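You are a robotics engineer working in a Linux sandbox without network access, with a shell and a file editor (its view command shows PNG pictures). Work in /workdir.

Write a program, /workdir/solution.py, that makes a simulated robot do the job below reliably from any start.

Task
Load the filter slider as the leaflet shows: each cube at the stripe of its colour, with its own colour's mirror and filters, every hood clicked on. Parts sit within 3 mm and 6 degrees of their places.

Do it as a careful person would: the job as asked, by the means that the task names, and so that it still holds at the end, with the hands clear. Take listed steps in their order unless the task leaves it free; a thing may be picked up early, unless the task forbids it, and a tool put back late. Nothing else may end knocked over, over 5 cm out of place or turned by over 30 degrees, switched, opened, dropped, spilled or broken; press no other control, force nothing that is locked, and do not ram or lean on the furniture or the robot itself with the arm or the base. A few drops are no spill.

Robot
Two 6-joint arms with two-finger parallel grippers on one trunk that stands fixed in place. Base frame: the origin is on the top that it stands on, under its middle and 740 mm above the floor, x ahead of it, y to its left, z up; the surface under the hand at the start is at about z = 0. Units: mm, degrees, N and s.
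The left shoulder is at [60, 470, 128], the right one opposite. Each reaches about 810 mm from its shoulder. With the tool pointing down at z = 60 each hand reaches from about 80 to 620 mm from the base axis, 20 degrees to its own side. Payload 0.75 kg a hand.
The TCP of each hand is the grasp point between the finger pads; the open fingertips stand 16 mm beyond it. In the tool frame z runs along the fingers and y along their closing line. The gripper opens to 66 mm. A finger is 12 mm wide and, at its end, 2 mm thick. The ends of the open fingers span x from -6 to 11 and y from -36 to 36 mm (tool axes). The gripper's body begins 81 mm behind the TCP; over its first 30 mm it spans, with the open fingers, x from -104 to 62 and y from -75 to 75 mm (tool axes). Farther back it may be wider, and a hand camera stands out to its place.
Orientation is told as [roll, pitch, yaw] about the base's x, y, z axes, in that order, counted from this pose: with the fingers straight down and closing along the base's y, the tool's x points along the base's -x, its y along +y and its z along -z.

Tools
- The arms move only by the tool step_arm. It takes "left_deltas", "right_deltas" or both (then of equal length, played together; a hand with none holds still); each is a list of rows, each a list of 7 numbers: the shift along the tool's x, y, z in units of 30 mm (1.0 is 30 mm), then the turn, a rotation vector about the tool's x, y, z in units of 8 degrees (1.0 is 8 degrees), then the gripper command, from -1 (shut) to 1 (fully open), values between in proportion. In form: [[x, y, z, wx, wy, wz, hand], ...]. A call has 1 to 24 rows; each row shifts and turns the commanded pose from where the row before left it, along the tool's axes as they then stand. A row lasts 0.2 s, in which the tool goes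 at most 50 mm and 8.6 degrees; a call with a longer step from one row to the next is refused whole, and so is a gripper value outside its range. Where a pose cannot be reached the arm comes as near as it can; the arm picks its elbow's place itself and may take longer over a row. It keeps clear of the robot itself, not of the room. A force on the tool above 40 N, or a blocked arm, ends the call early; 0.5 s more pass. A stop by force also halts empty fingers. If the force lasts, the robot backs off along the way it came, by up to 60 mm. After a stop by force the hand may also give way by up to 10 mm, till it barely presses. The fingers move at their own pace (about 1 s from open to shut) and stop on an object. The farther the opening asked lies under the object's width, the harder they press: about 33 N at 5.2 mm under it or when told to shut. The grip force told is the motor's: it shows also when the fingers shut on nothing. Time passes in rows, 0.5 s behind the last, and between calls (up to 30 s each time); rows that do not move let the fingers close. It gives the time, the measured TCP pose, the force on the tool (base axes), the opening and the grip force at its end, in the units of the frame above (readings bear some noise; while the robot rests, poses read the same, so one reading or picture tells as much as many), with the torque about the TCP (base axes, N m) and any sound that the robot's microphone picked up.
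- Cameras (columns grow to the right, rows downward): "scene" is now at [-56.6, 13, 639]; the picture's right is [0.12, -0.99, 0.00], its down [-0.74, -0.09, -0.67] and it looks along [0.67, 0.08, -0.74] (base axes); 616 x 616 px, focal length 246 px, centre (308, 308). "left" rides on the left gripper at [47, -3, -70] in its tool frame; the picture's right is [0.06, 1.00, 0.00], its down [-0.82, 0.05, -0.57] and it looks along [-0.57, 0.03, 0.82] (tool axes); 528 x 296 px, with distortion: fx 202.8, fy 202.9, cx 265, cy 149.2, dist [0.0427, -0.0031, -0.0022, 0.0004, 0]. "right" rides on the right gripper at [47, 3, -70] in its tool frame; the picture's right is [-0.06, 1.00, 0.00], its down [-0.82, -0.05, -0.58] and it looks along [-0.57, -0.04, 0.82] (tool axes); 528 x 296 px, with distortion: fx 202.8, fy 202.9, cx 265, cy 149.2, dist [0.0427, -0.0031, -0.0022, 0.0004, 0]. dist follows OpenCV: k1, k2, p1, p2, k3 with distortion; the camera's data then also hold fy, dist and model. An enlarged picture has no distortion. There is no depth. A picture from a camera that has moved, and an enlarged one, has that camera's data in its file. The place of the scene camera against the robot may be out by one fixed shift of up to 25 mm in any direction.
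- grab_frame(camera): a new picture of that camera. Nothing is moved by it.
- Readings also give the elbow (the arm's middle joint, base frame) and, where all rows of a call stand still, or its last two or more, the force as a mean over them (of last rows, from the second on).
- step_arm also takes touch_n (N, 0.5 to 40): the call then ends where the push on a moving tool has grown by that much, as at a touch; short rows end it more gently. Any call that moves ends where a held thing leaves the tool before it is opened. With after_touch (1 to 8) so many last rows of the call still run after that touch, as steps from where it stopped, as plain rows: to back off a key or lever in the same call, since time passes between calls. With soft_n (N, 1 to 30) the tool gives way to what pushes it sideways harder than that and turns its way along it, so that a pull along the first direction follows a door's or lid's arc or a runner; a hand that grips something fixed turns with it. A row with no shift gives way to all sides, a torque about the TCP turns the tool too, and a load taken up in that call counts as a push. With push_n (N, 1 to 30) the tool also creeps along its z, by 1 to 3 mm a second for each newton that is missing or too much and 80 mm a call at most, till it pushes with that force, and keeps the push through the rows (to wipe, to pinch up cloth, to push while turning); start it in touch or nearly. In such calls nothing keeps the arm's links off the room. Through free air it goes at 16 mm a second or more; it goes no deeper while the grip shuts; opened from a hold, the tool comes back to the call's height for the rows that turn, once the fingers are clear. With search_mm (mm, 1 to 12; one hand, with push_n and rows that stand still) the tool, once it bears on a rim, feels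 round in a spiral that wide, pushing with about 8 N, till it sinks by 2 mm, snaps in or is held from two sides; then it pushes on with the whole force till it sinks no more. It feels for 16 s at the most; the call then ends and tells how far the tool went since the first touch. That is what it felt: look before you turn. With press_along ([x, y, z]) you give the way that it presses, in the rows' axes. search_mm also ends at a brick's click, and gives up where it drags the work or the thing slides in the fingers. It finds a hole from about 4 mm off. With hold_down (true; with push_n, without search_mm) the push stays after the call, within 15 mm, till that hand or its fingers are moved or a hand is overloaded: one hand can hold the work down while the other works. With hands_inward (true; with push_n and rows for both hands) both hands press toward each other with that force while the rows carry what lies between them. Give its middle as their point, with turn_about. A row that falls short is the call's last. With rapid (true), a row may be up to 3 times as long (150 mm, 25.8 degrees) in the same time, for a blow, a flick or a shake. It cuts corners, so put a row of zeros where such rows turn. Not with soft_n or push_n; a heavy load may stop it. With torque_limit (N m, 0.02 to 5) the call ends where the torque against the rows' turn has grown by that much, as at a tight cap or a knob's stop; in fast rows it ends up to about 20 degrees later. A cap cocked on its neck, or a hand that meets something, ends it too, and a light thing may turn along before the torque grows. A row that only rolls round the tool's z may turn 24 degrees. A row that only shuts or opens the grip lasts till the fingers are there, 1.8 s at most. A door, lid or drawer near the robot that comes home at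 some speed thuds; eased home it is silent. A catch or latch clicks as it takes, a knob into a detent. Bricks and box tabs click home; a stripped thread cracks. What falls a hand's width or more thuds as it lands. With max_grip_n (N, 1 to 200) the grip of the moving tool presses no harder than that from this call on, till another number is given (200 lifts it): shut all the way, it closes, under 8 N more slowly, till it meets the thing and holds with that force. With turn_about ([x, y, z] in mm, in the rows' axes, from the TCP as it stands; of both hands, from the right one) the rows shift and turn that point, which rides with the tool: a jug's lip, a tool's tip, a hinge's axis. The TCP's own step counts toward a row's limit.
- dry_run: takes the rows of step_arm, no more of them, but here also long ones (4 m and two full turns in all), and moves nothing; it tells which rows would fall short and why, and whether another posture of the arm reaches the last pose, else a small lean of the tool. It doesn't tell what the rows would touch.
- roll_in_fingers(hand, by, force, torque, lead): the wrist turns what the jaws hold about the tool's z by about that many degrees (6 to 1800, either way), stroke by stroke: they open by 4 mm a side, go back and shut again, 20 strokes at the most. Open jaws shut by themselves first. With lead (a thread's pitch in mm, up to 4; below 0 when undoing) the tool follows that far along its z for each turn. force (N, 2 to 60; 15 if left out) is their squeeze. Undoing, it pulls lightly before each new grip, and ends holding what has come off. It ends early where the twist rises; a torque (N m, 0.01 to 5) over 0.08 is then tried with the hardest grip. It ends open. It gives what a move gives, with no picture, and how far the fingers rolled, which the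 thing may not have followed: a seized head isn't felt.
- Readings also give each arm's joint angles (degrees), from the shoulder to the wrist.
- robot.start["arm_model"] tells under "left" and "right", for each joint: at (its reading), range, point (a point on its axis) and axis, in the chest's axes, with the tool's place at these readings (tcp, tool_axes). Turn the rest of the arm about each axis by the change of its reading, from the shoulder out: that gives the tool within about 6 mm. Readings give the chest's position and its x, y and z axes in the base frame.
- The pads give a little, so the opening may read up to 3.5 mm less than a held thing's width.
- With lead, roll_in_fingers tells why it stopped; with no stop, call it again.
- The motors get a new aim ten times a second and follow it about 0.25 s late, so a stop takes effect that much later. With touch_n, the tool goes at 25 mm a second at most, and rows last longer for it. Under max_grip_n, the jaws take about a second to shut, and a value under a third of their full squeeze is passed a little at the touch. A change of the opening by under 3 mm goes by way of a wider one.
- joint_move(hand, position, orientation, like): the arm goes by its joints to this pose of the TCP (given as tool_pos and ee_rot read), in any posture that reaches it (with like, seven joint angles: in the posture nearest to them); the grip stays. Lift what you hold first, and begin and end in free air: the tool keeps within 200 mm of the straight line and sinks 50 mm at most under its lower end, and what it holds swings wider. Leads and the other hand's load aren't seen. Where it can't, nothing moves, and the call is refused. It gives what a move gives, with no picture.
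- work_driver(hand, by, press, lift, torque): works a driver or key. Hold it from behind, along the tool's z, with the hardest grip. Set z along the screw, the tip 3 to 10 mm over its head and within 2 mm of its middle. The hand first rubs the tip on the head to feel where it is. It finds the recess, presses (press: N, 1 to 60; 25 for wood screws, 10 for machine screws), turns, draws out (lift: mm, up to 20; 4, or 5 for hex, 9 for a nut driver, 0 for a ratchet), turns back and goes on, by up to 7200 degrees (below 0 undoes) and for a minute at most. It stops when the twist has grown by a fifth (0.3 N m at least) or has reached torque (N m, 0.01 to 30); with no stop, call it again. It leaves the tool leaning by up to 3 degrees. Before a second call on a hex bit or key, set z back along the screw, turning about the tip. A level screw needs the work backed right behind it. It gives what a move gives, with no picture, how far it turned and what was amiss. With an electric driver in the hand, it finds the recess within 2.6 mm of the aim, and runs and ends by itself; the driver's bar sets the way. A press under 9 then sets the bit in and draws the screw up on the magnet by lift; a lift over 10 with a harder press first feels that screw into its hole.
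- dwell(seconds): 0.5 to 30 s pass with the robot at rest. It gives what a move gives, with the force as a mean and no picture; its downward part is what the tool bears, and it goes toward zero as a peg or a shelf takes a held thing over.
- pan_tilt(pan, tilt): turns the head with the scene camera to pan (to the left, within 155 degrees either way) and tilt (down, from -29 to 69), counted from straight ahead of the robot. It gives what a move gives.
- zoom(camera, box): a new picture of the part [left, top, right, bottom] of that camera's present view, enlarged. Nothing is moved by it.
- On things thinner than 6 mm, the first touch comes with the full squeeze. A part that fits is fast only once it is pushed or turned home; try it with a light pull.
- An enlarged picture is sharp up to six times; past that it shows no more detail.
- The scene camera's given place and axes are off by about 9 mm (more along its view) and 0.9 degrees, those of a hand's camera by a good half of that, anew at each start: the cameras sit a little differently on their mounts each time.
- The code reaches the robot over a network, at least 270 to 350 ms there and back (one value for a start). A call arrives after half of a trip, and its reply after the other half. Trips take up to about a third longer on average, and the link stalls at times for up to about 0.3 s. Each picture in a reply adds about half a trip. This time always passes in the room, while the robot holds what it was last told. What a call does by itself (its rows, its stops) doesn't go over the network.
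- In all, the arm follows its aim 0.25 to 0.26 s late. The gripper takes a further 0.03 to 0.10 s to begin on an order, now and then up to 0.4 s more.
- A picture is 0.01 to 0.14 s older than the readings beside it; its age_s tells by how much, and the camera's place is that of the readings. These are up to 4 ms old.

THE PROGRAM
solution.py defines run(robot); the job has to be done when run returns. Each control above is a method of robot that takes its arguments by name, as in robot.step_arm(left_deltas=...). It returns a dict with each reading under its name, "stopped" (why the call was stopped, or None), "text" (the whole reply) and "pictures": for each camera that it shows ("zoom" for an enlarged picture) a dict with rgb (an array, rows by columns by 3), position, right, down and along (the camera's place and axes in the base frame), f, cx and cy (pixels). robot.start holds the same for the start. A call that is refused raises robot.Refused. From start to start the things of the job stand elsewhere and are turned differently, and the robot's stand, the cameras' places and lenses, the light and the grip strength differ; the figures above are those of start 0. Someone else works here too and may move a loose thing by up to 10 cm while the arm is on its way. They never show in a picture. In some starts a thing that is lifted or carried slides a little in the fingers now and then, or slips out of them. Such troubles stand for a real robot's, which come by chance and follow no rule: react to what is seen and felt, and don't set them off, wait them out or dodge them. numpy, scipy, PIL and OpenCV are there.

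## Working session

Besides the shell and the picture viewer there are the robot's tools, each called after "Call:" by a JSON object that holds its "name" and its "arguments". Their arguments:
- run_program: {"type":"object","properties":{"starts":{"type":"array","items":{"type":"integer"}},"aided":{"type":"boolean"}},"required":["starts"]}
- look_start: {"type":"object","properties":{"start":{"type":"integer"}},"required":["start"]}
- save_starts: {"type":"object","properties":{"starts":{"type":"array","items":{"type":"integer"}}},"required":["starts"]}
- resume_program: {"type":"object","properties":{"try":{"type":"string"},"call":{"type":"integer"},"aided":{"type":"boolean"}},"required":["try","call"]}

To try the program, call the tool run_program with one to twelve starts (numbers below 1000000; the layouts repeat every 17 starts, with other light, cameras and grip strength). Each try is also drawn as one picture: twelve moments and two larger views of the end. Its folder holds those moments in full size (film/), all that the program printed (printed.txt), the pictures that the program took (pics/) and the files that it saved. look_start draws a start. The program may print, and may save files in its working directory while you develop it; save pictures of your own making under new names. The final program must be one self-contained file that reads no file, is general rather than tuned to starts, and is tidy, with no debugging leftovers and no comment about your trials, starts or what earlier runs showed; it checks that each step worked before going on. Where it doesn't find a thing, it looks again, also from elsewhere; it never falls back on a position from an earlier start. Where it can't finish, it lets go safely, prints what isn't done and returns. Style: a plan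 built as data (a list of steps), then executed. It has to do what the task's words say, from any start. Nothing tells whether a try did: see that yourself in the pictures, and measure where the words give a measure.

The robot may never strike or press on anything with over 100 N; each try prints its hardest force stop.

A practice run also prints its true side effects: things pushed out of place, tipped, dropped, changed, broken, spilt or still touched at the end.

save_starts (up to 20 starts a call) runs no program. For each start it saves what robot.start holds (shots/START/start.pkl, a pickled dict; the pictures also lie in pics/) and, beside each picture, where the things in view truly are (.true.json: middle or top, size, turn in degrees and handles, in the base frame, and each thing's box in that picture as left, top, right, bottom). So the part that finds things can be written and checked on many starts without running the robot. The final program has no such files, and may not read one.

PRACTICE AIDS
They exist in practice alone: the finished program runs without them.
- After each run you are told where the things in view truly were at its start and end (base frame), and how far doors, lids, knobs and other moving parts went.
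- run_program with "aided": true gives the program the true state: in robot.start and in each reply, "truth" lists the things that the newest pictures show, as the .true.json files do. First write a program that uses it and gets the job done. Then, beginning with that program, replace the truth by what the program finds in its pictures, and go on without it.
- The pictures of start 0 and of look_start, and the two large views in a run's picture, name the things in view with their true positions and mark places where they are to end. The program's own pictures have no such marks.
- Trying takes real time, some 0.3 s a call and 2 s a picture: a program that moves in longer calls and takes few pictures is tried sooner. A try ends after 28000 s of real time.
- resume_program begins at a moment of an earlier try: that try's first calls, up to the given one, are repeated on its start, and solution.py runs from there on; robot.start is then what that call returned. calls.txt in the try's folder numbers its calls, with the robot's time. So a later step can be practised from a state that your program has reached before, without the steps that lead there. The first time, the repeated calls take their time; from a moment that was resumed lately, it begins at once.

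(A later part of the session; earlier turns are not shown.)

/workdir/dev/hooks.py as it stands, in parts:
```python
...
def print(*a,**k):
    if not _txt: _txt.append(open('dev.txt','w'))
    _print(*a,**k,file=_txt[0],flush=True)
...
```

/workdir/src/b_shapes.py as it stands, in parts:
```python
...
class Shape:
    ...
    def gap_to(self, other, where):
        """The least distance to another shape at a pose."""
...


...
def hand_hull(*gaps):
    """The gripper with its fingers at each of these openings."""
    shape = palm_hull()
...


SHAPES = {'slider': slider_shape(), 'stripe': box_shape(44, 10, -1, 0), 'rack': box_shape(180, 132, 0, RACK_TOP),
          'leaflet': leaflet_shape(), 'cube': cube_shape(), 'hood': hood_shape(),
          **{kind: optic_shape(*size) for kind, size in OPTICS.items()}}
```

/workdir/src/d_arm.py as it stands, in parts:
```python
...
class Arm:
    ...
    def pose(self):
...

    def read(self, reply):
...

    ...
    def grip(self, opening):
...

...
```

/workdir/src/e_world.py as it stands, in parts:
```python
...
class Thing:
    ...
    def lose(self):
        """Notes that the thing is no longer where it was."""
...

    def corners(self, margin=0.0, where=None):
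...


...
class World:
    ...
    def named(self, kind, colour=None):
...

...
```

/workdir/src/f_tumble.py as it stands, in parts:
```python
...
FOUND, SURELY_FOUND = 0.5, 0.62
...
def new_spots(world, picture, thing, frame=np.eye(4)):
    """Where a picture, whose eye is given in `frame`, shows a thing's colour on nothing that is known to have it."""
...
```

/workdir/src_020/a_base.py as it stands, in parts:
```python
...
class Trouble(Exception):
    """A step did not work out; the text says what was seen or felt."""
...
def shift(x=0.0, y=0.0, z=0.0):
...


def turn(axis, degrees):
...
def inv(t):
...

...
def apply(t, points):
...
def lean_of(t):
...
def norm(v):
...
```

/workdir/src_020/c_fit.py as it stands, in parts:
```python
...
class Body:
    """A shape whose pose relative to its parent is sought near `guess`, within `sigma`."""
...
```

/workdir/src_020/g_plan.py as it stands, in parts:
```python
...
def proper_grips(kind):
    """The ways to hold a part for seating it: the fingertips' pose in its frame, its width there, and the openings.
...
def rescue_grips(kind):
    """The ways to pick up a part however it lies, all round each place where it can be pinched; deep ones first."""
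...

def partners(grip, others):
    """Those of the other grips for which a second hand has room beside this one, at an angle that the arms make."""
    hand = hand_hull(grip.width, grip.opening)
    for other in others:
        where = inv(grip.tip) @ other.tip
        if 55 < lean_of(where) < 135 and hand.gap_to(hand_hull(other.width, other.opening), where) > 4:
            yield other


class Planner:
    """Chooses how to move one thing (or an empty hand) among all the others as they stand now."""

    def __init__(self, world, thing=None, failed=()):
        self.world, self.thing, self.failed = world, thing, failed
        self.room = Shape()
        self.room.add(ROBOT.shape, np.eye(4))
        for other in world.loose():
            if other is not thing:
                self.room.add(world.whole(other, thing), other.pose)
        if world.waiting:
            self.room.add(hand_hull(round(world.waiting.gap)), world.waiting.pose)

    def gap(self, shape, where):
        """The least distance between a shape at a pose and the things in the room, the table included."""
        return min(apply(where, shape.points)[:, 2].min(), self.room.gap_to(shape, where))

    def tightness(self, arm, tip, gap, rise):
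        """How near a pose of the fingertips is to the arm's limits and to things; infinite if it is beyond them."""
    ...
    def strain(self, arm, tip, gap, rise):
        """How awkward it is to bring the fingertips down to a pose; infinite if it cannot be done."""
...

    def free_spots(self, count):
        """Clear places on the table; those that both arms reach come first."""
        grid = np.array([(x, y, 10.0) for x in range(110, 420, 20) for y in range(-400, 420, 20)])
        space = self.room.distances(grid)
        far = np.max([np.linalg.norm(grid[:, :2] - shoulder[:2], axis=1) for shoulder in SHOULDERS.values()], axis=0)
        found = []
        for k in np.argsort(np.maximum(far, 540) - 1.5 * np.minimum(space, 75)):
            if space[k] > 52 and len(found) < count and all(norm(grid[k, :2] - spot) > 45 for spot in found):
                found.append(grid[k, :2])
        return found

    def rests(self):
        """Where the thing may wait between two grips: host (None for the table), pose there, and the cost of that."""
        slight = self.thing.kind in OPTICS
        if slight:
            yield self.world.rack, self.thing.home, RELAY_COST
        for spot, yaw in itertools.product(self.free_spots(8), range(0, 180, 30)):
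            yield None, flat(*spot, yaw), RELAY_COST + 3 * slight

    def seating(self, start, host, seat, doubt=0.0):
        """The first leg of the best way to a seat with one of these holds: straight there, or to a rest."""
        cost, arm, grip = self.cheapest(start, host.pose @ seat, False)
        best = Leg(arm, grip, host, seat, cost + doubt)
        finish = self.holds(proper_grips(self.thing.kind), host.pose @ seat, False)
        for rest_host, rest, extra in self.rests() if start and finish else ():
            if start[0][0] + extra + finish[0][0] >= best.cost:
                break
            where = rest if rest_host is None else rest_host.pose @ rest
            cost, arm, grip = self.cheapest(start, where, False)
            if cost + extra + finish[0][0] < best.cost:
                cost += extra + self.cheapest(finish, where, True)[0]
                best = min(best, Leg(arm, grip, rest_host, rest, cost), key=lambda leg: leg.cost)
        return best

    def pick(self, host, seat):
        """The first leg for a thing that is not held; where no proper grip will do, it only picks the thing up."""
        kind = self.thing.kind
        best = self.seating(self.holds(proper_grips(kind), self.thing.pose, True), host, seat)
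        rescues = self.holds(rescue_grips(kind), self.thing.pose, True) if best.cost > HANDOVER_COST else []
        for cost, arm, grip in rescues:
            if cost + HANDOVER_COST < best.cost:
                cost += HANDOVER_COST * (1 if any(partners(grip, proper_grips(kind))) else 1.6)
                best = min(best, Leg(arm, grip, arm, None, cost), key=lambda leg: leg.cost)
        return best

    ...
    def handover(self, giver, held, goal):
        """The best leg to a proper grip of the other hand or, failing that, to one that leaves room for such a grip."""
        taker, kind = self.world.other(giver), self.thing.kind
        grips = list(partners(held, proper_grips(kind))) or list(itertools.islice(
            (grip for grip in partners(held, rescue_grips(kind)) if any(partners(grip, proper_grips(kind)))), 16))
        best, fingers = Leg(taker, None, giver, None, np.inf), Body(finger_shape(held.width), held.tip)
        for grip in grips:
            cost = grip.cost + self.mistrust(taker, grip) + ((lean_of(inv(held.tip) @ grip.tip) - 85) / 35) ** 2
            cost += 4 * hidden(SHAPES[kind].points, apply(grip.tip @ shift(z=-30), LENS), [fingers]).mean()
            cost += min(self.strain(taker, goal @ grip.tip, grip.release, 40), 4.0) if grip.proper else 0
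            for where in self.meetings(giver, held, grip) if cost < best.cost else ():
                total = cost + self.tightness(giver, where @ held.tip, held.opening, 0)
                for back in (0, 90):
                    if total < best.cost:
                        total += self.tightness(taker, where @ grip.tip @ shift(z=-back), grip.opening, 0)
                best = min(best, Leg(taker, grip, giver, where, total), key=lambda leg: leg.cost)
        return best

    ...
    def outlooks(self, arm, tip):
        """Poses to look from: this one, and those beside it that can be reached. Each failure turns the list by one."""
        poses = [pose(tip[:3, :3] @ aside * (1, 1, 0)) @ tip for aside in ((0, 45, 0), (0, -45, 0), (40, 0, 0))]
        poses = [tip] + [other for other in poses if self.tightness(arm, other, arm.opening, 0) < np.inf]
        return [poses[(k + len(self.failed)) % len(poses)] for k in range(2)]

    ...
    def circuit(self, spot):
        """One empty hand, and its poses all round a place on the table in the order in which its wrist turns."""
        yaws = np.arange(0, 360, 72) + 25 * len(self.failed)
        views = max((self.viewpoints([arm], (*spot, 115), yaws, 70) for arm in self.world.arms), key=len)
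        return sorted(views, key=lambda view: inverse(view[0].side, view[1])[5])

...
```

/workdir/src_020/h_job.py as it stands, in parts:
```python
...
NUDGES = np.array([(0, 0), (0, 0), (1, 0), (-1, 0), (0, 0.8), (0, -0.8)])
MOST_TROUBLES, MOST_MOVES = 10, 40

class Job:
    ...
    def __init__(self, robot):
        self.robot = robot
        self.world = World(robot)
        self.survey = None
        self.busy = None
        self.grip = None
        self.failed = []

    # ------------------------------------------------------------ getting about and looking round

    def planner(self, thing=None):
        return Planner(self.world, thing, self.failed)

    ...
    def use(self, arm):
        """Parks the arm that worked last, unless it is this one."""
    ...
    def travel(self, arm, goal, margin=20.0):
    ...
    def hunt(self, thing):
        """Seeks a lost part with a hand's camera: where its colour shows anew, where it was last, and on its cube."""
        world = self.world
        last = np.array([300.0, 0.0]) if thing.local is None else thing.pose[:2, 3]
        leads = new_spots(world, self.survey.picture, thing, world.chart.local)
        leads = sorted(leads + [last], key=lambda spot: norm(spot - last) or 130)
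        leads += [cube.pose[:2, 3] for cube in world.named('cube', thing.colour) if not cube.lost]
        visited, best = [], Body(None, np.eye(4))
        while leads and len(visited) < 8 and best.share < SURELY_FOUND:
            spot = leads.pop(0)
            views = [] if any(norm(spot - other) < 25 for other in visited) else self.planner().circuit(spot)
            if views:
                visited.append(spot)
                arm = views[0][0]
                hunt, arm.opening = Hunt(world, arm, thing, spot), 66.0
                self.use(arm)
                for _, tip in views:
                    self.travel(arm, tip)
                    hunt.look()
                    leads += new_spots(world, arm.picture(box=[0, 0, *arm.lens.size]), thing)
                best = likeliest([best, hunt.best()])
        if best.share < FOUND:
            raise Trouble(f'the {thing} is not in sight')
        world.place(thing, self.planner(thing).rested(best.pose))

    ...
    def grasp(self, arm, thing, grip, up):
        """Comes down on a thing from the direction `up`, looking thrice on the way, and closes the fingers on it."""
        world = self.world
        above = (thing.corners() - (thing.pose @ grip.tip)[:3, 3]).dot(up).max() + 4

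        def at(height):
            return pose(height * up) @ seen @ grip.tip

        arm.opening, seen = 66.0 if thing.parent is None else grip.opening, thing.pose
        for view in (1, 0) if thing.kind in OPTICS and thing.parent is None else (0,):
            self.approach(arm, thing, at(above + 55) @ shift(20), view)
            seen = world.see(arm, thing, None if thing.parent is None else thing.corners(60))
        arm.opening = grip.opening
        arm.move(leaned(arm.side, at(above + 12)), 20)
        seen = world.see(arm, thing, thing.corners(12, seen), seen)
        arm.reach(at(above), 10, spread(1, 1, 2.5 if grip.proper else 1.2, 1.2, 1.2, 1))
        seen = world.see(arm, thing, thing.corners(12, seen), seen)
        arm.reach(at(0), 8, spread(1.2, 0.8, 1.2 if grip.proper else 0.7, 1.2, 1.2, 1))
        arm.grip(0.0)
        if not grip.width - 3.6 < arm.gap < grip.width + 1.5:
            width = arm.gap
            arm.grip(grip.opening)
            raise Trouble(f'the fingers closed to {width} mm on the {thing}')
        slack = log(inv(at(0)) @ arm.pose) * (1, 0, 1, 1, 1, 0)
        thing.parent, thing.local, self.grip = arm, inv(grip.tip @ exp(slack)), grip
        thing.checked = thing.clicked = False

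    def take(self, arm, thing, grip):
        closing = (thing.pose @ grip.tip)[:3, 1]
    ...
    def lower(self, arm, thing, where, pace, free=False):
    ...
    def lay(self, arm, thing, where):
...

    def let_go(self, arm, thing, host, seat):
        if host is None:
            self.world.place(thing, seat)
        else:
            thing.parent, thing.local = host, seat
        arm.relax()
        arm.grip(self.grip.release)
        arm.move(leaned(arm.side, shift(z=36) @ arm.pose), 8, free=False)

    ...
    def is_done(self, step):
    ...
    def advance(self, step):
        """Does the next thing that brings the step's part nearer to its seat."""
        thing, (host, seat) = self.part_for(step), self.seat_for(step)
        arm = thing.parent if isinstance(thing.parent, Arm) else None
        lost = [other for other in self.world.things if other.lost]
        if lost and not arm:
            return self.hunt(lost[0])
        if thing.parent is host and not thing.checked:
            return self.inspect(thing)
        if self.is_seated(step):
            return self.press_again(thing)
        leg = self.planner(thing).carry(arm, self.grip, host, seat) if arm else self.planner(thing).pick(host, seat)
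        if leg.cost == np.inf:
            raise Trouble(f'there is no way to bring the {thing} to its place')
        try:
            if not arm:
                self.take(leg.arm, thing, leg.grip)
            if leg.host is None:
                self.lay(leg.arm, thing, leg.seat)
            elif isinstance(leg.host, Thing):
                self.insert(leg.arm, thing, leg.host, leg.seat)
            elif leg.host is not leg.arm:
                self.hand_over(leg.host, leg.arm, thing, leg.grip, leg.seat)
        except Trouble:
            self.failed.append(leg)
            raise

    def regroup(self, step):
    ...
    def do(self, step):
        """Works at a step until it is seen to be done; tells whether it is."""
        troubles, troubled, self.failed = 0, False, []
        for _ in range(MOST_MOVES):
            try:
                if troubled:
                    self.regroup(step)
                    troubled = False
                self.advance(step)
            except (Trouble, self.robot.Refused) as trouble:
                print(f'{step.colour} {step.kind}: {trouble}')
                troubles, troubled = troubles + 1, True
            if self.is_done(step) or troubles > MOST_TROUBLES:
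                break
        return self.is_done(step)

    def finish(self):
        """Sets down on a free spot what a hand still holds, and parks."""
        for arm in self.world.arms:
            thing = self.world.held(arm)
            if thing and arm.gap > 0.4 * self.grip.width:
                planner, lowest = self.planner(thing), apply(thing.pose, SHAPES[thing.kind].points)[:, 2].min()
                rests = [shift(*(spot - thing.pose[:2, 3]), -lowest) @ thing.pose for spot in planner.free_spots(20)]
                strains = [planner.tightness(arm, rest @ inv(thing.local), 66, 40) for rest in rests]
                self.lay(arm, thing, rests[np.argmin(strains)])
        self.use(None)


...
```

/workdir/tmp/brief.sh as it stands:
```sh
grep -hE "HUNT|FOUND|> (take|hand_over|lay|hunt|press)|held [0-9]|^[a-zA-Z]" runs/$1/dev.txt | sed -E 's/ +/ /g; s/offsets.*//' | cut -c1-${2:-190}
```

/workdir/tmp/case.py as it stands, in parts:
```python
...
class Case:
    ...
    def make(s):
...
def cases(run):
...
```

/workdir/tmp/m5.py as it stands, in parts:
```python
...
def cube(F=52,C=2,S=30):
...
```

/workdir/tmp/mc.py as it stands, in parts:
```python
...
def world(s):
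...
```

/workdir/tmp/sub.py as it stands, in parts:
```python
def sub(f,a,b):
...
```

```bash
cd /workdir; sh tmp/brief.sh 020_start241 220 | tail -50; cat tmp/h2.py; cat dev/devlog.py; cat tmp/replay.py
```

```text
 held 4 held 73/106 [-0.06 0.06 0.6 -0.05 0.17 -0.1 ] gap 55.2 
 > take right green cube P[ 0. 0. 13. -0. 0. -1.] w 56 t=108
 held 13 held 73/107 [ 0.88 0.15 0.39 0.31 0.07 -0.26] gap 55.4 
 > take right blue cube P[ 0. 0. 13.7 -0.1 0. -1. ] w 56 t=166
 held 22 held 75/107 [ 0.07 -0.01 -0.94 0.2 -0.25 -0.02] gap 55.6 
 > take right hood P[ 0. 0. 6.5 0. 0. -1. ] w 56 t=228
 held 31 held 227/430 [ 0.03 -1. -0.46 0.95 0.19 -0.17] gap 55.2 
DROP hood at [ 225.74 -288.21 110.88] lean 80
red hood: FAKE drop
 > hunt hood t=302
 HUNT 32 [ 241.66 -357.47] 5 views 1855/2085=0.89 [ 239.29 -355.94 19.18] tilt 150 truth [([239.0, -357.0, 20.0], 150)] 39s
 FOUND hood [ 238.79 -346.68 35.44] up [-0.5 -0.01 -0.87]
 > take right hood R[ 0. 0. 13. 0.7 0. 0.7] w 56 t=346
red hood: the hood is another way round than it seemed
 > hand_over right left hood R[ 0. 0. 13. -0. -1. 0.3] w 56 t=418
red hood: the hood does not show where it was expected
 > hand_over right left hood R[ 0. 0. 13. -0. -0.9 0.5] w 56 t=463
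red hood: the hood does not show where it was expected
 > hand_over right left hood R[ 0. 0. 13. 0. 0.9 0.5] w 56 t=508
red hood: the hood does not show where it was expected
 > hand_over right left hood R[ 0. 0. 13. -0. -1. 0.3] w 56 t=560
red hood: the hood does not show where it was expected
 > hand_over right left hood R[ 0. 0. 13. 0. 0.9 0.5] w 56 t=607
 held 46 held 61/72 [ 0.04 0.05 -0.38 -0.03 -0.3 0.07] gap 55.2 
 > hand_over left right hood P[ 0. 0. 6.5 -0. 0. -1. ] w 56 t=666
red hood: the hood is another way round than it seemed
FAILED Step(kind='hood', colour='red')
 > lay right hood t=706
 > take right hood R[ 0. 0. 13. -0. -0.9 0.5] w 56 t=731
green hood: the hood does not show where it was expected
 > hunt hood t=751
 HUNT 51 [130. -60.] 5 views 1423/1743=0.82 [130.62 -15.8 20.26] tilt 179 truth [([132.0, -19.0, 19.0], 180)] 13s
 FOUND hood [130.67 -15.9 36.01] up [ 0. 0. -1.]
 > take left hood R[ 0. 0. 13. -0. 0. 1.] w 56 t=823
 held 55 held 176/201 [-1.4 0.15 1.67 0.37 1.05 0.05] gap 55.1 
 > hand_over left right hood R[ 0. 0. 13. 0. 1. 0.] w 56 t=880
 held 59 held 165/298 [-0.06 -2.14 -0.01 0.3 -0.07 0.23] gap 55.1 
green hood: there is no way to bring the hood to its place
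green hood: there is no way to bring the hood to its place
green hood: there is no way to bring the hood to its place
green hood: there is no way to bring the hood to its place
green hood: there is no way to bring the hood to its place
green hood: there is no way to bring the hood to its place
FAILED Step(kind='hood', colour='green')
 > lay right hood t=933
 > take right hood R[ 0. 0. 13. 0. 1. 0.] w 56 t=1012
 held 63 held 118/250 [-0.09 -0.26 -0.3 -0.66 -0.05 -0.08] gap 55.2 
 > hand_over right left hood P[ 0. 0. 7.2 -0.1 0. -1. ] w 56 t=1038
 held 67 held 197/434 [-0.01 0.1 0.5 0.23 -0.08 0.21] gap 55.1 
The slider is loaded.
exec(open('/workdir/tmp/hunts.py').read())
import os; os.makedirs('tmp/fo',exist_ok=True)
for a in sys.argv[1:]:
    run,ks=a.split(':'); H=hunts(run)
    for k in (range(len(H)) if ks=='all' else map(int,ks.split(','))):
        h=H[k]
        if not h['truth']: continue
        t0=time.time(); w,arm,t,Hn=rehunt(h); b=Hn.best(); mid=apply(b.pose,(0,0,SIZES[t.kind][2]/2))
        print(run[-3:],k,t,'%d/%d=%.2f'%(b.found,b.seen,b.share),mid.round(),'tilt %.0f'%lean_of(b.pose),h['truth'][:1],'old tilt %.0f'%lean_of(h['pose']),'turn from old %.0f'%(norm(log(inv(h['pose'])@b.pose)[3:])/DEG),'%.0fs'%(time.time()-t0),flush=True)
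        dl.sheet([draw(p,[b],1) for p,_,_ in Hn.views],3,'tmp/fo/%s_%d.jpg'%(run[-3:],k))
"""Development only: records every call and reply of a try."""
import pickle, cv2, numpy as np
class Recorder:
    def __init__(self, robot, path='log.pkl'):
        self._r = robot; self._f = open(path, 'wb'); self.Refused = robot.Refused; self.start = robot.start
        self._dump('start', {}, robot.start)
    def _dump(self, name, kw, rep):
        if isinstance(rep, dict):
            rep = dict(rep)
            rep['pictures'] = {c: dict(p, rgb=cv2.imencode('.png', p['rgb'])[1]) for c, p in rep.get('pictures', {}).items()}
        pickle.dump((name, kw, rep), self._f); self._f.flush()
    def note(self, tag, data):
        self._dump('note', {'tag': tag, 'data': data}, None)
    def __getattr__(self, name):
        fn = getattr(self._r, name)
        def call(**kw):
            try:
                rep = fn(**kw)
            except self.Refused as e:
                self._dump(name, kw, 'REFUSED ' + str(e)); raise
            self._dump(name, kw, rep); return rep
        return call
def load(path, decode=True):
    out = []
    with open(path, 'rb') as f:
        while True:
            try: name, kw, rep = pickle.load(f)
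            except (EOFError, pickle.UnpicklingError): break
            if decode and isinstance(rep, dict):
                for p in rep['pictures'].values(): p['rgb'] = cv2.imdecode(p['rgb'], -1)
            out.append((name, kw, rep))
    return out
def sheet(ims, cols, path, scale=1.0):
    h = max(i.shape[0] for i in ims); w = max(i.shape[1] for i in ims)
    rows = (len(ims) + cols - 1) // cols
    g = np.zeros((rows * h, cols * w, 3), np.uint8)
    for k, i in enumerate(ims):
        g[k // cols * h:k // cols * h + i.shape[0], k % cols * w:k % cols * w + i.shape[1]] = i
    if scale != 1: g = cv2.resize(g, None, fx=scale, fy=scale, interpolation=cv2.INTER_AREA if scale < 1 else cv2.INTER_CUBIC)
    cv2.imwrite(path, g[..., ::-1])
def plot(panels, path, w=1300, h=170):
    """panels: list of (title, [(xs, ys, colour, line?)])"""
    ims = []
    for title, series in panels:
        im = np.full((h, w, 3), 255, np.uint8)
        X = np.concatenate([s[0] for s in series]); Y = np.concatenate([s[1] for s in series])
        fx = lambda x: 45 + (np.asarray(x) - X.min()) / max(np.ptp(X), 1e-9) * (w - 55)
        fy = lambda y: h - 8 - (np.asarray(y) - Y.min()) / max(np.ptp(Y), 1e-9) * (h - 16)
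        st = min((s for s in (.05, .1, .2, .5, 1, 2, 5, 10, 20, 50, 100) if np.ptp(Y) / s < 7), default=200)
        for y in np.arange(np.ceil(Y.min() / st) * st, Y.max(), st):
            cv2.line(im, (45, int(fy(y))), (w, int(fy(y))), (220,) * 3); cv2.putText(im, '%g' % round(y, 2), (2, int(fy(y)) + 4), 0, .4, (0, 0, 0))
        for xs, ys, c, line in series:
            P = np.rint(np.c_[fx(xs), fy(ys)]).astype(np.int32)
            if line: cv2.polylines(im, [P], False, c, 1, cv2.LINE_AA)
            for p in P: cv2.circle(im, tuple(p), 1 if line else 2, c, -1)
        cv2.putText(im, title, (50, 14), 0, .5, (0, 0, 0)); im[-1] = 0; ims.append(im)
    sheet(ims, 1, path)
exec(open('/workdir/tmp/case.py').read())
# replays all looks of the given runs with the present code; lists Troubles and big changes of the held pose
for run in sys.argv[1:]:
    t0=time.time(); C=cases(run); bad=0
    for n,c in C.items():
        w,arm,t=c.make(); h=w.held(arm); b=h.local if h else None
        try:
            r=getattr(w,c.fn)(arm,t,*c.args)
            if c.fn=='see_seated' and (r is None or not is_small(r)): print(run,n,'SEAT',t,None if r is None else tw(r))
        except Trouble as e: print(run,n,e); continue
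        if h and np.abs(tw(inv(b)@h.local)/(1.5,1.5,2,3,3,3)).max()>1: print(run,n,h,'gap %.0f'%arm.gap,tw(inv(b)@h.local))
    print(run,len(C),time.time()-t0)
```

```bash
cd /workdir; cat tmp/case.py; cat tmp/hunts.py; cat > tmp/ho1.py <<'E'
exec(open('/workdir/tmp/case.py').read())
C=cases('020_start241')
print([n for n in C if 55<n<63])
c=C[58]; w,arm,t=c.make()
print(arm.side,t,t.parent)
w.waiting=None
for g in rescue_grips('hood'):
    if g.cost==0 and abs(g.tip[1,2]-1)<1e-3:
        for off in (0,-2.14,2.14):
            h=g._replace(tip=shift(0,off,0)@g.tip)
            print(g.tip[:3,:3].round(1).tolist(),off,len(list(partners(h,proper_grips('hood')))),[round(hand_hull(56,66).gap_to(hand_hull(56,66),inv(h.tip)@p.tip),1) for p in proper_grips('hood') if p.tip[2,2]<-0.99])
E
python tmp/ho1.py
```

```text
exec(open('/workdir/tmp/sv.py').read())
import pickle,time
np.set_printoptions(precision=2)
def tw(T): e=log(T); return np.r_[e[:3],e[3:]/DEG]
def dec(rep): return dict(rep,pictures={c:dict(p,rgb=cv2.imdecode(p['rgb'],-1)) for c,p in rep['pictures'].items()})
class Case:
    def __init__(s,start,note,zoom): s.start,s.d,s.z=start,note,zoom; s.__dict__.update(note)
    def zoom(s,**kw): return dec(s.z)
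    def make(s):
        w=World(s); d=s.d['world']
        for a,v in zip(w.arms,d['arms']): vars(a).update(copy.deepcopy(v))
        w.things=[Thing(t['kind']) for t in d['things']]
        ob=lambda i:None if i is None else w.chart if i=='chart' else w.arms[i[1]] if isinstance(i,tuple) else w.things[i]
        for t,v in zip(w.things,d['things']): vars(t).update(v,parent=ob(v['parent']))
        w.slider,w.rack,w.leaflet=w.things[:3]; w.rows={ob(i):r for i,r in d['rows']}; w.doubt=d['doubt'].copy(); w.chart.local=d['chart']; w.pockets=d['pockets']
        return w,w.arms[s.arm],w.things[s.thing]
def cases(run):
    L=dl.load(glob.glob('/workdir/runs/'+run)[0]+'/log.pkl',decode=False); st=dec(L[0][2]); out={}
    for k,e in enumerate(L):
        if e[0]=='note' and e[1]['tag']=='case':
            z=next((x for x in L[k:k+4] if x[0]=='zoom'),None)
            if z: out[e[1]['data']['n']]=Case(st,e[1]['data'],z[2])
    return out
exec(open('/workdir/tmp/case.py').read())
def hunts(run):
    """recorded hunts: list of dict(looks=[Case], truth, pose, scene=[zoom replies of the last survey])"""
    L=dl.load(glob.glob('/workdir/runs/'+run)[0]+'/log.pkl',decode=False); st=dec(L[0][2]); out=[]; cur=[]; scene=None
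    for k,e in enumerate(L):
        if e[0]=='grab_frame' and e[1]['camera']=='scene': scene=L[k:k+13]
        if e[0]=='note' and e[1]['tag']=='look':
            if e[1]['data']['k']==0: cur=[]
            c=Case(st,e[1]['data'],L[k+1][2]); c.wide=L[k+2][2]; cur.append(c)
        if e[0]=='note' and e[1]['tag']=='best': out.append(dict(e[1]['data'],looks=cur,scene=scene,run=run))
    return out
def rehunt(h):
    views=[]
    for c in h['looks']:
        w,arm,t=c.make(); H=Hunt(w,arm,t,c.spot); H.views=views; H.look()
    return w,arm,t,H
class Sc:
    def __init__(s,scene): s.q=[dec(e[2]) for e in scene]
    def grab_frame(s,**k): return s.q.pop(0)
    zoom=grab_frame
[56, 57, 58, 60, 61, 62]
right hood None
[[0.0, -1.0, 0.0], [0.0, 0.0, 1.0], [-1.0, 0.0, 0.0]] 0 8 [np.float64(10.0), np.float64(10.0), np.float64(7.9), np.float64(-3.1), np.float64(-2.4), np.float64(-2.0), np.float64(10.0), np.float64(10.0), np.float64(7.9), np.float64(-9.2), np.float64(-23.0), np.float64(-40.3)]
[[0.0, -1.0, 0.0], [0.0, 0.0, 1.0], [-1.0, 0.0, 0.0]] -2.14 12 [np.float64(11.9), np.float64(12.1), np.float64(7.7), np.float64(-2.4), np.float64(-2.1), np.float64(-1.5), np.float64(11.9), np.float64(12.1), np.float64(7.7), np.float64(-7.1), np.float64(-20.9), np.float64(-38.4)]
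[[0.0, -1.0, 0.0], [0.0, 0.0, 1.0], [-1.0, 0.0, 0.0]] 2.14 8 [np.float64(7.9), np.float64(7.9), np.float64(7.8), np.float64(-5.1), np.float64(-3.1), np.float64(-2.5), np.float64(7.9), np.float64(7.9), np.float64(7.8), np.float64(-11.4), np.float64(-25.1), np.float64(-40.0)]
[[-0.0, 1.0, 0.0], [-0.0, -0.0, 1.0], [1.0, 0.0, 0.0]] 0 2 [np.float64(4.1), np.float64(2.4), np.float64(3.9), np.float64(-20.3), np.float64(-8.0), np.float64(-1.8), np.float64(4.1), np.float64(2.4), np.float64(3.9), np.float64(-2.7), np.float64(-2.6), np.float64(-7.5)]
[[-0.0, 1.0, 0.0], [-0.0, -0.0, 1.0], [1.0, 0.0, 0.0]] -2.14 2 [np.float64(4.1), np.float64(2.4), np.float64(3.9), np.float64(-18.2), np.float64(-5.9), np.float64(-1.4), np.float64(4.1), np.float64(2.4), np.float64(3.9), np.float64(-1.4), np.float64(-2.5), np.float64(-7.8)]
[[-0.0, 1.0, 0.0], [-0.0, -0.0, 1.0], [1.0, 0.0, 0.0]] 2.14 0 [np.float64(3.0), np.float64(2.4), np.float64(3.0), np.float64(-22.4), np.float64(-10.1), np.float64(-2.6), np.float64(3.0), np.float64(2.4), np.float64(3.0), np.float64(-2.6), np.float64(-2.6), np.float64(-8.4)]
```

```bash
cd /workdir; cat tmp/sub.py; cat > tmp/ed1.py <<'E'
exec(open('/workdir/tmp/sub.py').read())
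sub('g_plan.py','''def partners(grip, others):
    """Those of the other grips for which a second hand has room beside this one, at an angle that the arms make."""
    hand = hand_hull(grip.width, grip.opening)
    for other in others:
        where = inv(grip.tip) @ other.tip
        if 55 < lean_of(where) < 135 and hand.gap_to(hand_hull(other.width, other.opening), where) > 4:
            yield other
''','''def partners(grip, others, room=3.5):
    """Those of the other grips for which a second hand has room beside this one, at an angle that the arms make."""
    hand = hand_hull(grip.width, grip.opening)
    for other in others:
        where = inv(grip.tip) @ other.tip
        if 55 < lean_of(where) < 135 and hand.gap_to(hand_hull(other.width, other.opening), where) > room:
            yield other


def passable(grip, kind):
    """Whether the other hand can take a part properly from this grip, even if it turns out a little off."""
    return any(partners(grip, proper_grips(kind), 5.5))
''')
sub('g_plan.py','''(1 if any(partners(grip, proper_grips(kind))) else 1.6)''','''(1 if passable(grip, kind) else 1.6)''')
sub('g_plan.py','''        grips = list(partners(held, proper_grips(kind))) or list(itertools.islice(
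            (grip for grip in partners(held, rescue_grips(kind)) if any(partners(grip, proper_grips(kind)))), 16))
''','''        grips = list(partners(held, proper_grips(kind))) or list(itertools.islice(
            (grip for grip in partners(held, rescue_grips(kind)) if passable(grip, kind)), 16))
''')
sub('g_plan.py','''    """Chooses how to move one thing (or an empty hand) among all the others as they stand now."""

    def __init__(self, world, thing=None, failed=()):
        self.world, self.thing, self.failed = world, thing, failed
''','''    """Chooses how to move one thing (or an empty hand) among all the others as they stand now.

    It avoids the grips of the `failed` legs, and looks from other places with each new `attempt`.
    """

    def __init__(self, world, thing, failed, attempt):
        self.world, self.thing, self.failed, self.attempt = world, thing, failed, attempt
''')
sub('g_plan.py','''        """Poses to look from: this one, and those beside it that can be reached. Each failure turns the list by one."""''','''        """Two poses to look from, out of this one and those beside it that can be reached."""''')
sub('g_plan.py','''poses[(k + len(self.failed)) % len(poses)]''','''poses[(k + self.attempt) % len(poses)]''')
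sub('g_plan.py','''25 * len(self.failed)''','''25 * self.attempt''')
sub('g_plan.py','''    def seating(self, start''','''    def berth(self, arm, opening):
        """The handiest pose in which what a hand holds lies, on any of its sides, on a free spot or just over it."""
        options = []
        for side, yaw in itertools.product(Rotation.create_group('O').as_matrix(), (0, 30, 60)):
            lying = turn('z', yaw) @ pose(rot=side)
            lowest = self.thing.corners(0, lying)[:, 2].min()
            for spot, lift in itertools.product(self.free_spots, (2, 12, 30)):
                where = shift(*spot, lift - lowest) @ lying
                options.append((lift + self.strain(arm, where @ inv(self.thing.local), opening, 40), where))
        cost, where = min(options, key=lambda option: option[0], default=(np.inf, None))
        if cost == np.inf:
            raise Trouble(f'there is no place to set the {self.thing} down')
        return where

    def seating(self, start''')
sub('g_plan.py','''    def free_spots(self, count):
        """Clear places on the table; those that both arms reach come first."""''','''    @functools.cached_property
    def free_spots(self):
        """Some clear places on the table; those that both arms reach come first."""''')
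sub('g_plan.py','''len(found) < count and''','''len(found) < 8 and''')
sub('g_plan.py','''self.free_spots(8)''','''self.free_spots''')

sub('h_job.py','''        self.failed = []

''','''        self.failed = []
        self.troubles = self.fumbles = 0

''')
sub('h_job.py','''Planner(self.world, thing, self.failed)''','''Planner(self.world, thing, self.failed, self.troubles)''')
sub('h_job.py','''        leads = new_spots(world, self.survey.picture, thing, world.chart.local)
        leads = sorted(leads + [last], key=lambda spot: norm(spot - last) or 130)
        leads += [cube.pose[:2, 3] for cube in world.named('cube', thing.colour) if not cube.lost]
        visited, best = [], Body(None, np.eye(4))
        while leads and len(visited) < 8 and best.share < SURELY_FOUND:
            spot = leads.pop(0)
            views = [] if any(norm(spot - other) < 25 for other in visited) else self.planner().circuit(spot)
            if views:
''','''        leads = new_spots(world, self.survey.picture, thing, world.chart.local) + [last]
        leads += [cube.pose[:2, 3] for cube in world.named('cube', thing.colour) if not cube.lost]
        visited, best = [], Body(None, np.eye(4))
        while leads and len(visited) < 7 and best.share < SURELY_FOUND:
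            spot, *leads = sorted(leads, key=lambda lead: norm(lead - last) or 130)
            views = [] if any(norm(spot - other) < 25 for other in visited) else self.planner().circuit(spot)
            if len(views) > 2:
''')
sub('h_job.py','''        thing.checked = thing.clicked = False

    def take''','''        thing.checked, thing.clicked, self.fumbles = False, False, 0

    def take''')
sub('h_job.py','''    def let_go(self''','''    def set_down(self, arm, thing):
        """Gives up a hold: leaves the thing on a free spot, where it has to be sought anew."""
        where = self.planner(thing).berth(arm, self.grip.release)
        self.use(arm)
        self.travel(arm, shift(z=30) @ where @ inv(thing.local))
        self.lower(arm, thing, where, 4, True)
        self.let_go(arm, thing, None, where)
        thing.lose()

    def let_go(self''')
sub('h_job.py','''        if leg.cost == np.inf:
            raise''','''        if arm and (leg.cost == np.inf or self.fumbles >= MOST_FUMBLES):
            return self.set_down(arm, thing)
        if leg.cost == np.inf:
            raise''')
sub('h_job.py','''            self.failed.append(leg)
''','''            self.failed.append(leg)
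            self.fumbles += 1
''')
sub('h_job.py','''        troubles, troubled, self.failed = 0, False, []
''','''        troubled, self.troubles, self.failed = False, 0, []
''')
sub('h_job.py','''                troubles, troubled = troubles + 1, True
            if self.is_done(step) or troubles > MOST_TROUBLES:''','''                troubled, self.troubles = True, self.troubles + 1
            if self.is_done(step) or self.troubles > MOST_TROUBLES:''')
sub('h_job.py','''                planner, lowest = self.planner(thing), apply(thing.pose, SHAPES[thing.kind].points)[:, 2].min()
                rests = [shift(*(spot - thing.pose[:2, 3]), -lowest) @ thing.pose for spot in planner.free_spots(20)]
                strains = [planner.tightness(arm, rest @ inv(thing.local), 66, 40) for rest in rests]
                self.lay(arm, thing, rests[np.argmin(strains)])
''','''                self.set_down(arm, thing)
''')
sub('h_job.py','''MOST_TROUBLES, MOST_MOVES = 10, 40''','''MOST_FUMBLES, MOST_TROUBLES, MOST_MOVES = 4, 12, 45''')
E
python tmp/ed1.py; cat tmp/r1.txt tmp/r2.txt | cut -c1-150 | tail -22
```

```text
def sub(f,a,b):
    f='/workdir/src/'+f; s=open(f).read(); assert s.count(a)==1,(f,a,s.count(a)); open(f,'w').write(s.replace(a,b))
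240 0 red cube 1230/1481=0.83 [ 389. -346.   17.] tilt 179 [([388.0, -354.0, 18.0], 180)] old tilt 179 turn from old 1 29s
240 1 red cube 1618/1799=0.90 [ 324. -164.   15.] tilt 0 [([331.0, -171.0, 18.0], 0)] old tilt 0 turn from old 0 29s
240 2 green cube 1822/2046=0.89 [ 368. -328.   26.] tilt 91 [([370.0, -336.0, 28.0], 90)] old tilt 92 turn from old 2 31s
240 3 blue cube 1148/1361=0.84 [ 322. -323.   27.] tilt 148 [([325.0, -328.0, 28.0], 148)] old tilt 148 turn from old 180 155s
240 5 blue cube 1139/1434=0.79 [ 321. -324.   27.] tilt 148 [([325.0, -328.0, 28.0], 148)] old tilt 148 turn from old 0 177s
241 0 hood 1864/2082=0.90 [ 239. -356.   19.] tilt 149 [([239.0, -357.0, 20.0], 150)] old tilt 150 turn from old 1 54s
241 1 hood 1406/1741=0.81 [131. -15.  19.] tilt 179 [([132.0, -19.0, 19.0], 180)] old tilt 179 turn from old 89 18s
242 0 red cube 1975/2201=0.90 [272.  41.  16.] tilt 0 [([277.0, 43.0, 18.0], 0)] old tilt 1 turn from old 0 31s
242 1 blue cube 0/0=0.00 [ 0.  0. 18.] tilt 0 [([332.0, -440.0, 30.0], 119)] old tilt 0 turn from old 0 113s
243 0 green cube 1545/1774=0.87 [ 542. -228.   27.] tilt 90 [([538.0, -220.0, 28.0], 90)] old tilt 90 turn from old 0 36s
243 2 blue cube 1257/1457=0.86 [ 189. -390.   17.] tilt 179 [([190.0, -390.0, 18.0], 180)] old tilt 2 turn from old 179 26s
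243 3 blue cube 1209/1362=0.89 [ 190. -391.   17.] tilt 180 [([190.0, -390.0, 18.0], 180)] old tilt 168 turn from old 12 25s
243 4 blue cube 552/687=0.80 [ 189. -390.   16.] tilt 178 [([190.0, -390.0, 18.0], 180)] old tilt 128 turn from old 51 86s
243 9 blue cube 1264/1461=0.86 [ 190. -390.   18.] tilt 179 [([190.0, -390.0, 18.0], 180)] old tilt 165 turn from old 15 26s
243 11 blue cube 962/1181=0.81 [ 190. -390.   19.] tilt 179 [([190.0, -390.0, 18.0], 180)] old tilt 2 turn from old 178 20s
231 0 hood 746/842=0.89 [ 294. -203.   18.] tilt 1 [([292.0, -200.0, 19.0], 0)] old tilt 1 turn from old 1 16s
231 1 red cube 889/1185=0.75 [ 305. -100.   29.] tilt 173 [([298.0, -97.0, 30.0], 173)] old tilt 173 turn from old 1 143s
231 3 green cube 1147/1691=0.68 [ 295. -150.   34.] tilt 58 [([293.0, -148.0, 35.0], 57)] old tilt 57 turn from old 0 143s
231 4 green cube 1879/2315=0.81 [251.  11.  24.] tilt 19 [([247.0, 12.0, 26.0], 19)] old tilt 19 turn from old 0 31s
231 5 blue cube 1058/1448=0.73 [ 303. -108.   62.] tilt 0 [([300.0, -107.0, 63.0], 0)] old tilt 0 turn from old 0 148s
```

```bash
cd /workdir; sh tmp/brief.sh 020_start242 220 | head -30; cat tmp/r1.txt | tail -3; ls tmp/fo/242*
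```

```text
 > take right red cube P[ 0. 0. 13. -0. 0. -1.] w 56 t=17
 held 4 held 71/108 [-0.76 0.07 -7.16 -0.09 1.12 -0.01] gap 55.7 
 > lay right red cube t=75
 > take left red cube P[ 0. 0. 13. -0. 0. -1.] w 56 t=96
red cube: the left arm was stopped: stopped in row 10 (left hand): the held thing left the tool; the commanded pose is now the measured one
 > hunt red cube t=139
 HUNT 8 [275.04 42.87] 5 views 1880/2137=0.88 [271.58 40.71 16.08] tilt 1 truth [([277.0, 43.0, 18.0], 0)] 22s
 FOUND red cube [271.58 40.71 0. ] up [0. 0. 1.]
 > take left red cube P[ 0. 0. 13. -0. 0. -1.] w 56 t=180
 held 12 held 76/107 [ 0.04 -0.1 -0.33 0.1 0.63 0.12] gap 55.4 
 > take right green cube P[ 0. 0. 13.7 -0.1 0. -1. ] w 56 t=256
 held 21 held 77/107 [-0.36 -0.24 -0.24 -0.62 0.08 -0.04] gap 55.4 
 > lay right green cube t=284
 > take left green cube P[ 0. 0. 13. -0. 0. -1.] w 56 t=308
green cube: the green cube does not show where it was expected
 > take left green cube P[ 0. 0. 13. -0. -0. -1.] w 56 t=337
 held 27 held 64/108 [ 0.06 -0.79 1.19 -0.43 0.09 0.09] gap 55.6 
 > take right blue cube P[ 0. 0. 13. 0. 0. -1.] w 56 t=406
 held 36 held 69/110 [-0.25 -0.03 0.05 0.16 -0.14 -0.32] gap 55.5 
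DROP blue cube at [ 446.14 -358.81 158.05] lean 91
blue cube: FAKE drop
 > hunt blue cube t=476
 HUNT 37 [ 375.75 -462.39] 4 views 0/0=0.00 [ 0. 0. 18.] tilt 0 truth [([332.0, -440.0, 30.0], 119)] 86s
 HUNT 38 [ 455.33 -368.05] 5 views 0/0=0.00 [ 0. 0. 18.] tilt 0 truth [] 0s
 HUNT 39 [ 330.78 -459.02] 5 views 543/868=0.63 [ 322.62 -439.67 31.95] tilt 119 truth [([332.0, -440.0, 30.0], 119)] 128s
 FOUND blue cube [ 324.03 -455.33 39.48] up [-0.01 0.87 -0.49]
 > take right blue cube R[ 0. 0. 13. -0. -0.9 0.5] w 56 t=618
blue cube: the blue cube is another way round than it seemed
 > hand_over right left blue cube R[ 0. 0. 13. -0. -1. 0.3] w 56 t=678
blue cube: the blue cube does not show where it was expected
241 1 hood 1406/1741=0.81 [131. -15.  19.] tilt 179 [([132.0, -19.0, 19.0], 180)] old tilt 179 turn from old 89 18s
242 0 red cube 1975/2201=0.90 [272.  41.  16.] tilt 0 [([277.0, 43.0, 18.0], 0)] old tilt 1 turn from old 0 31s
242 1 blue cube 0/0=0.00 [ 0.  0. 18.] tilt 0 [([332.0, -440.0, 30.0], 119)] old tilt 0 turn from old 0 113s
tmp/fo/242_0.jpg
tmp/fo/242_1.jpg
```

View /workdir/tmp/fo/242_1.jpg

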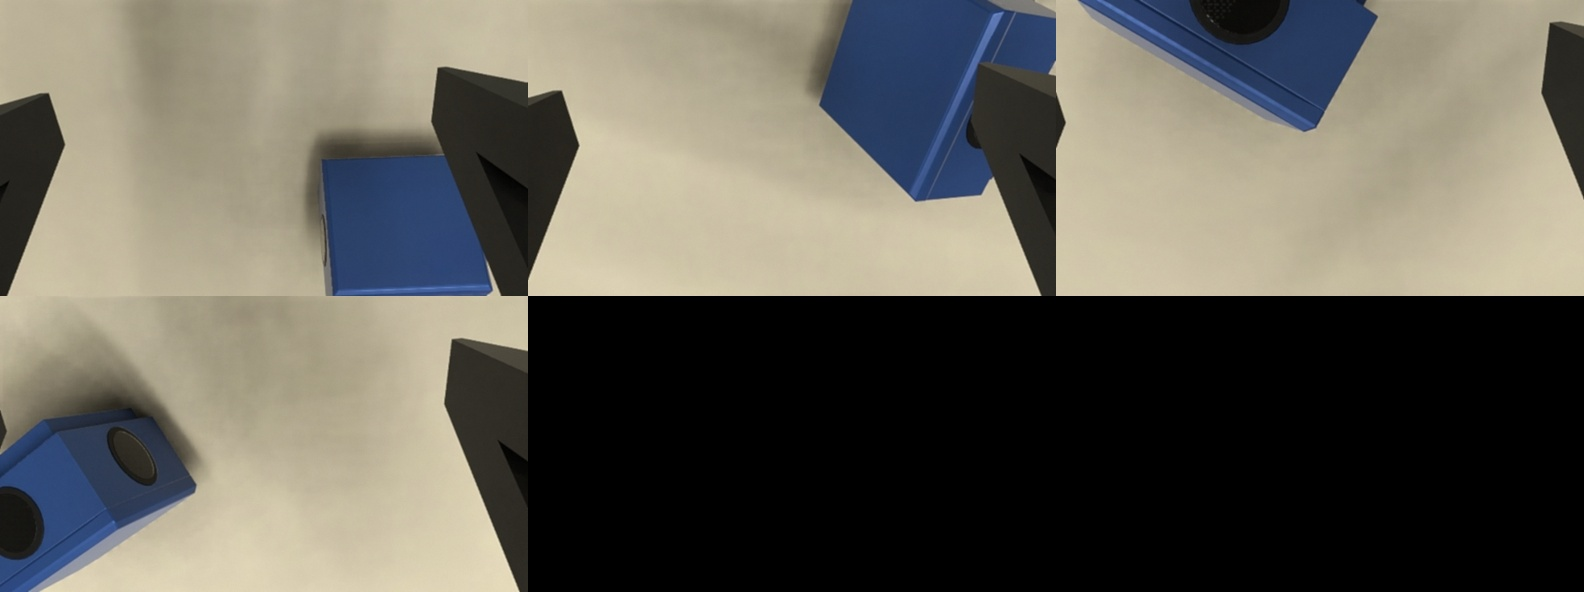

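```bash
cd /workdir; cat tmp/h1.py; echo; cat tmp/flip4.py; echo; cat tmp/sv2.py; echo; cat tmp/sv.py | head -20; ls runs | awk -F_ '{print $1}' | uniq -c | tail -9; ps aux | grep h2.py | head -3
```

```text
exec(open('/workdir/tmp/hunts.py').read())
H=hunts('020_start240'); h=[h for h in H if abs(h['looks'][0].spot[0]-204.77)<1][0]
w,arm,t=h['looks'][0].make(); p=overview(Sc(h['scene'])); p.eye=p.told
print([(str(x),x.lost,x.pose[:3,3].round()) for x in w.things if x.parent is None])
print(new_spots(w,p,t,w.chart.local))
ims=[p.part(np.array([[150,-100,0],[550,-450,0],[150,-450,60],[550,-100,60.]])).rgb]
for c in h['looks'][:3]: ims.append(dec(c.wide)['pictures']['zoom']['rgb'])
dl.sheet([cv2.resize(ims[0],None,fx=528/ims[0].shape[1],fy=528/ims[0].shape[1])]+ims[1:],2,'tmp/a.png')

exec(open('/workdir/tmp/case.py').read())
for run in sys.argv[1:]:
    cs=cases(run); k=0
    for n,c in cs.items():
        th=c.d['world']['things']; h=[t for t in th if isinstance(t['parent'],tuple) and t['kind'] in('cube','hood')]
        if c.fn=='see' and h:
            k+=1
            if k%5!=1: continue
            w,arm,t=c.make(); thing=w.held(arm)
            if not thing: continue
            pic=arm.picture(thing.corners(12)); w.see_held(arm,pic)
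            bs=[Body(SHAPES[thing.kind],thing.pose@o,GRIP_PLAY) for o in lookalikes(thing.kind)]
            for b in bs: fit([pic],[b,fingers_of(arm)],(2.5,1.5,1.0,0.6))
            print(run[-3:],n,thing,[int(b.merit) for b in bs])

exec(open('/workdir/tmp/sv.py').read())
import time,pickle
for s in map(int,sys.argv[1:]):
    r=Fake(s); w=World(r); t0=time.time(); S=Survey(w,None); S.read_colours(); tr=r.g[0][2]['truth']; dt=time.time()-t0
    err=[]
    for t in w.things:
        if t.lost: print('LOST',t); continue
        if t.kind in ('rack','leaflet'): continue
        nm={'slider':'filter slider','cube':'filter cube','hood':'light hood'}.get(t.kind,t.kind)
        P=t.pose@shift(13*(t.kind=='slider'))
        c=min([u for u in tr if u['name']==nm],key=lambda u:norm(P[:2,3]-u['centre'][:2]))
        err.append([*(P[:2,3]-c['centre'][:2]),wrap(yaw_of(P)-c['yaw'],{'hood':90,'cube':360,'slider':360}.get(t.kind,180))])
    err=np.array(err); m=np.median(err,0)
    print(s,'%.0fs'%dt,'off',m,'dev',np.abs(err-m).max(0),'shares',np.array([b.share*10 for b in S.found.values()]).round().astype(int),'leaf',w.leaflet.pose[:2,3].round(),''.join(t.colour[0]+t.kind[0] for t in sorted(w.children(w.rack),key=lambda t:(t.local[1,3],t.local[0,3]))),flush=True)
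    pickle.dump(([(t.kind,t.colour,t.local,t.parent is not None) for t in w.things],w.pockets),open('/workdir/tmp/map%d.pkl'%s,'wb'))
import resource; print(resource.getrusage(0).ru_maxrss//1024,'MB')

import sys,glob; sys.path.insert(0,'/workdir/dev')
import devlog as dl
exec('\n'.join(open(f).read() for f in sorted(glob.glob('/workdir/src/*.py'))))
np.set_printoptions(precision=1,suppress=True,linewidth=200)
def rd(s): return glob.glob('/workdir/runs/01[23]_start%d'%s)[0]
def load(s):
    L=[e for e in dl.load(rd(s)+'/log.pkl') if e[0]!='note']
    z=[e for e in L if e[0]=='zoom']; g=[e for e in L if e[0]=='grab_frame']
    return L[0][2],z,g
def mosaic_of(z):
    P=[e[2]['pictures']['zoom'] for e in z]
    d=dict(P[0]); d['rgb']=np.vstack([np.hstack([p['rgb'] for p in P[4*j:4*j+4]]) for j in range(2)])
    p=Picture(d); p.eye=p.told; return p
def tiles_eq(z,full):
    P=[e[2]['pictures']['zoom'] for e in z]; out=[]
    for e,p in zip(z,P):
        l,t,r,b=e[1]['box']; ref=full['rgb'][t:b,l:r].astype(float); sm=cv2.resize(p['rgb'],ref.shape[1::-1],interpolation=cv2.INTER_AREA).astype(float)
        ok=(ref.max(2)<245)&(sm.max(2)<245)&(sm.min(2)>20)
        out.append(np.clip(p['rgb']*np.median(ref[ok]/sm[ok]),0,255).astype(np.uint8))
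    d=dict(P[0]); d['rgb']=np.vstack([np.hstack(out[4*j:4*j+4]) for j in range(2)])
      9 012
      8 013
      4 014
      6 015
      8 016
      6 017
      2 018
      8 019
      4 020
agent     7529  0.0  0.0   4320  2664 ?        S    01:59   0:00 grep h2.py
```

```bash
cd /workdir; tail -2 tmp/r1.txt; (python tmp/sv2.py 100 101 102 103 104 105 106 107 108 109 110 111 112 113 114 115 116 > tmp/r3.txt 2>&1 &) ; python tmp/h1.py; python tmp/replay.py 016_start204 016_start209; python tmp/flip4.py 016_start204 020_start241 020_start243; cat tmp/r3.txt
```

```text
242 0 red cube 1975/2201=0.90 [272.  41.  16.] tilt 0 [([277.0, 43.0, 18.0], 0)] old tilt 1 turn from old 0 31s
242 1 blue cube 0/0=0.00 [ 0.  0. 18.] tilt 0 [([332.0, -440.0, 30.0], 119)] old tilt 0 turn from old 0 113s
[('slider', False, array([260.,   3.,   0.])), ('rack', False, array([223., 308.,   0.])), ('leaflet', False, array([423., -50.,   0.])), ('hood', False, array([ 494., -335.,    0.])), ('hood', True, array([ 205., -292.,  200.])), ('hood', False, array([ 349., -271.,    0.]))]
[array([ 292.07, -228.14]), array([147.15,  -7.75]), array([252.17,  -5.75]), array([303.2 ,  -3.23]), array([156.07, 301.17]), array([671.92, 599.31])]
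016_start204 143 158.25916194915771
016_start209 5 red cube gap 55 [-0.48 -0.49 -7.41 -1.04 -1.53  0.11]
016_start209 159 148.51313829421997
204 5 red cube [222, 83, 110, 100, 75, 57, 86, 79]
204 19 green cube [254, 127, 145, 136, 89, 124, 99, 101]
204 29 blue cube [198, 111, 116, 111, 80, 78, 85, 82]
204 129 hood [143, 95]
204 143 hood [142, 95]
204 148 hood [133, 102]
204 158 hood [143, 80]
241 5 red cube [228, 104, 119, 116, 74, 101, 88, 75]
241 15 green cube [238, 109, 129, 124, 96, 102, 84, 88]
241 25 blue cube [206, 135, 146, 142, 97, 98, 92, 102]
241 71 hood [116, 73]
243 5 red cube [232, 139, 132, 119, 113, 122, 109, 104]
243 24 green cube [242, 131, 137, 146, 88, 95, 92, 82]
Traceback (most recent call last):
  File "/workdir/tmp/sv2.py", line 12, in <module>
    err.append([*(P[:2,3]-c['centre'][:2]),wrap(yaw_of(P)-c['yaw'],{'hood':90,'cube':360,'slider':360}.get(t.kind,180))])
                                           ^^^^
NameError: name 'wrap' is not defined
```

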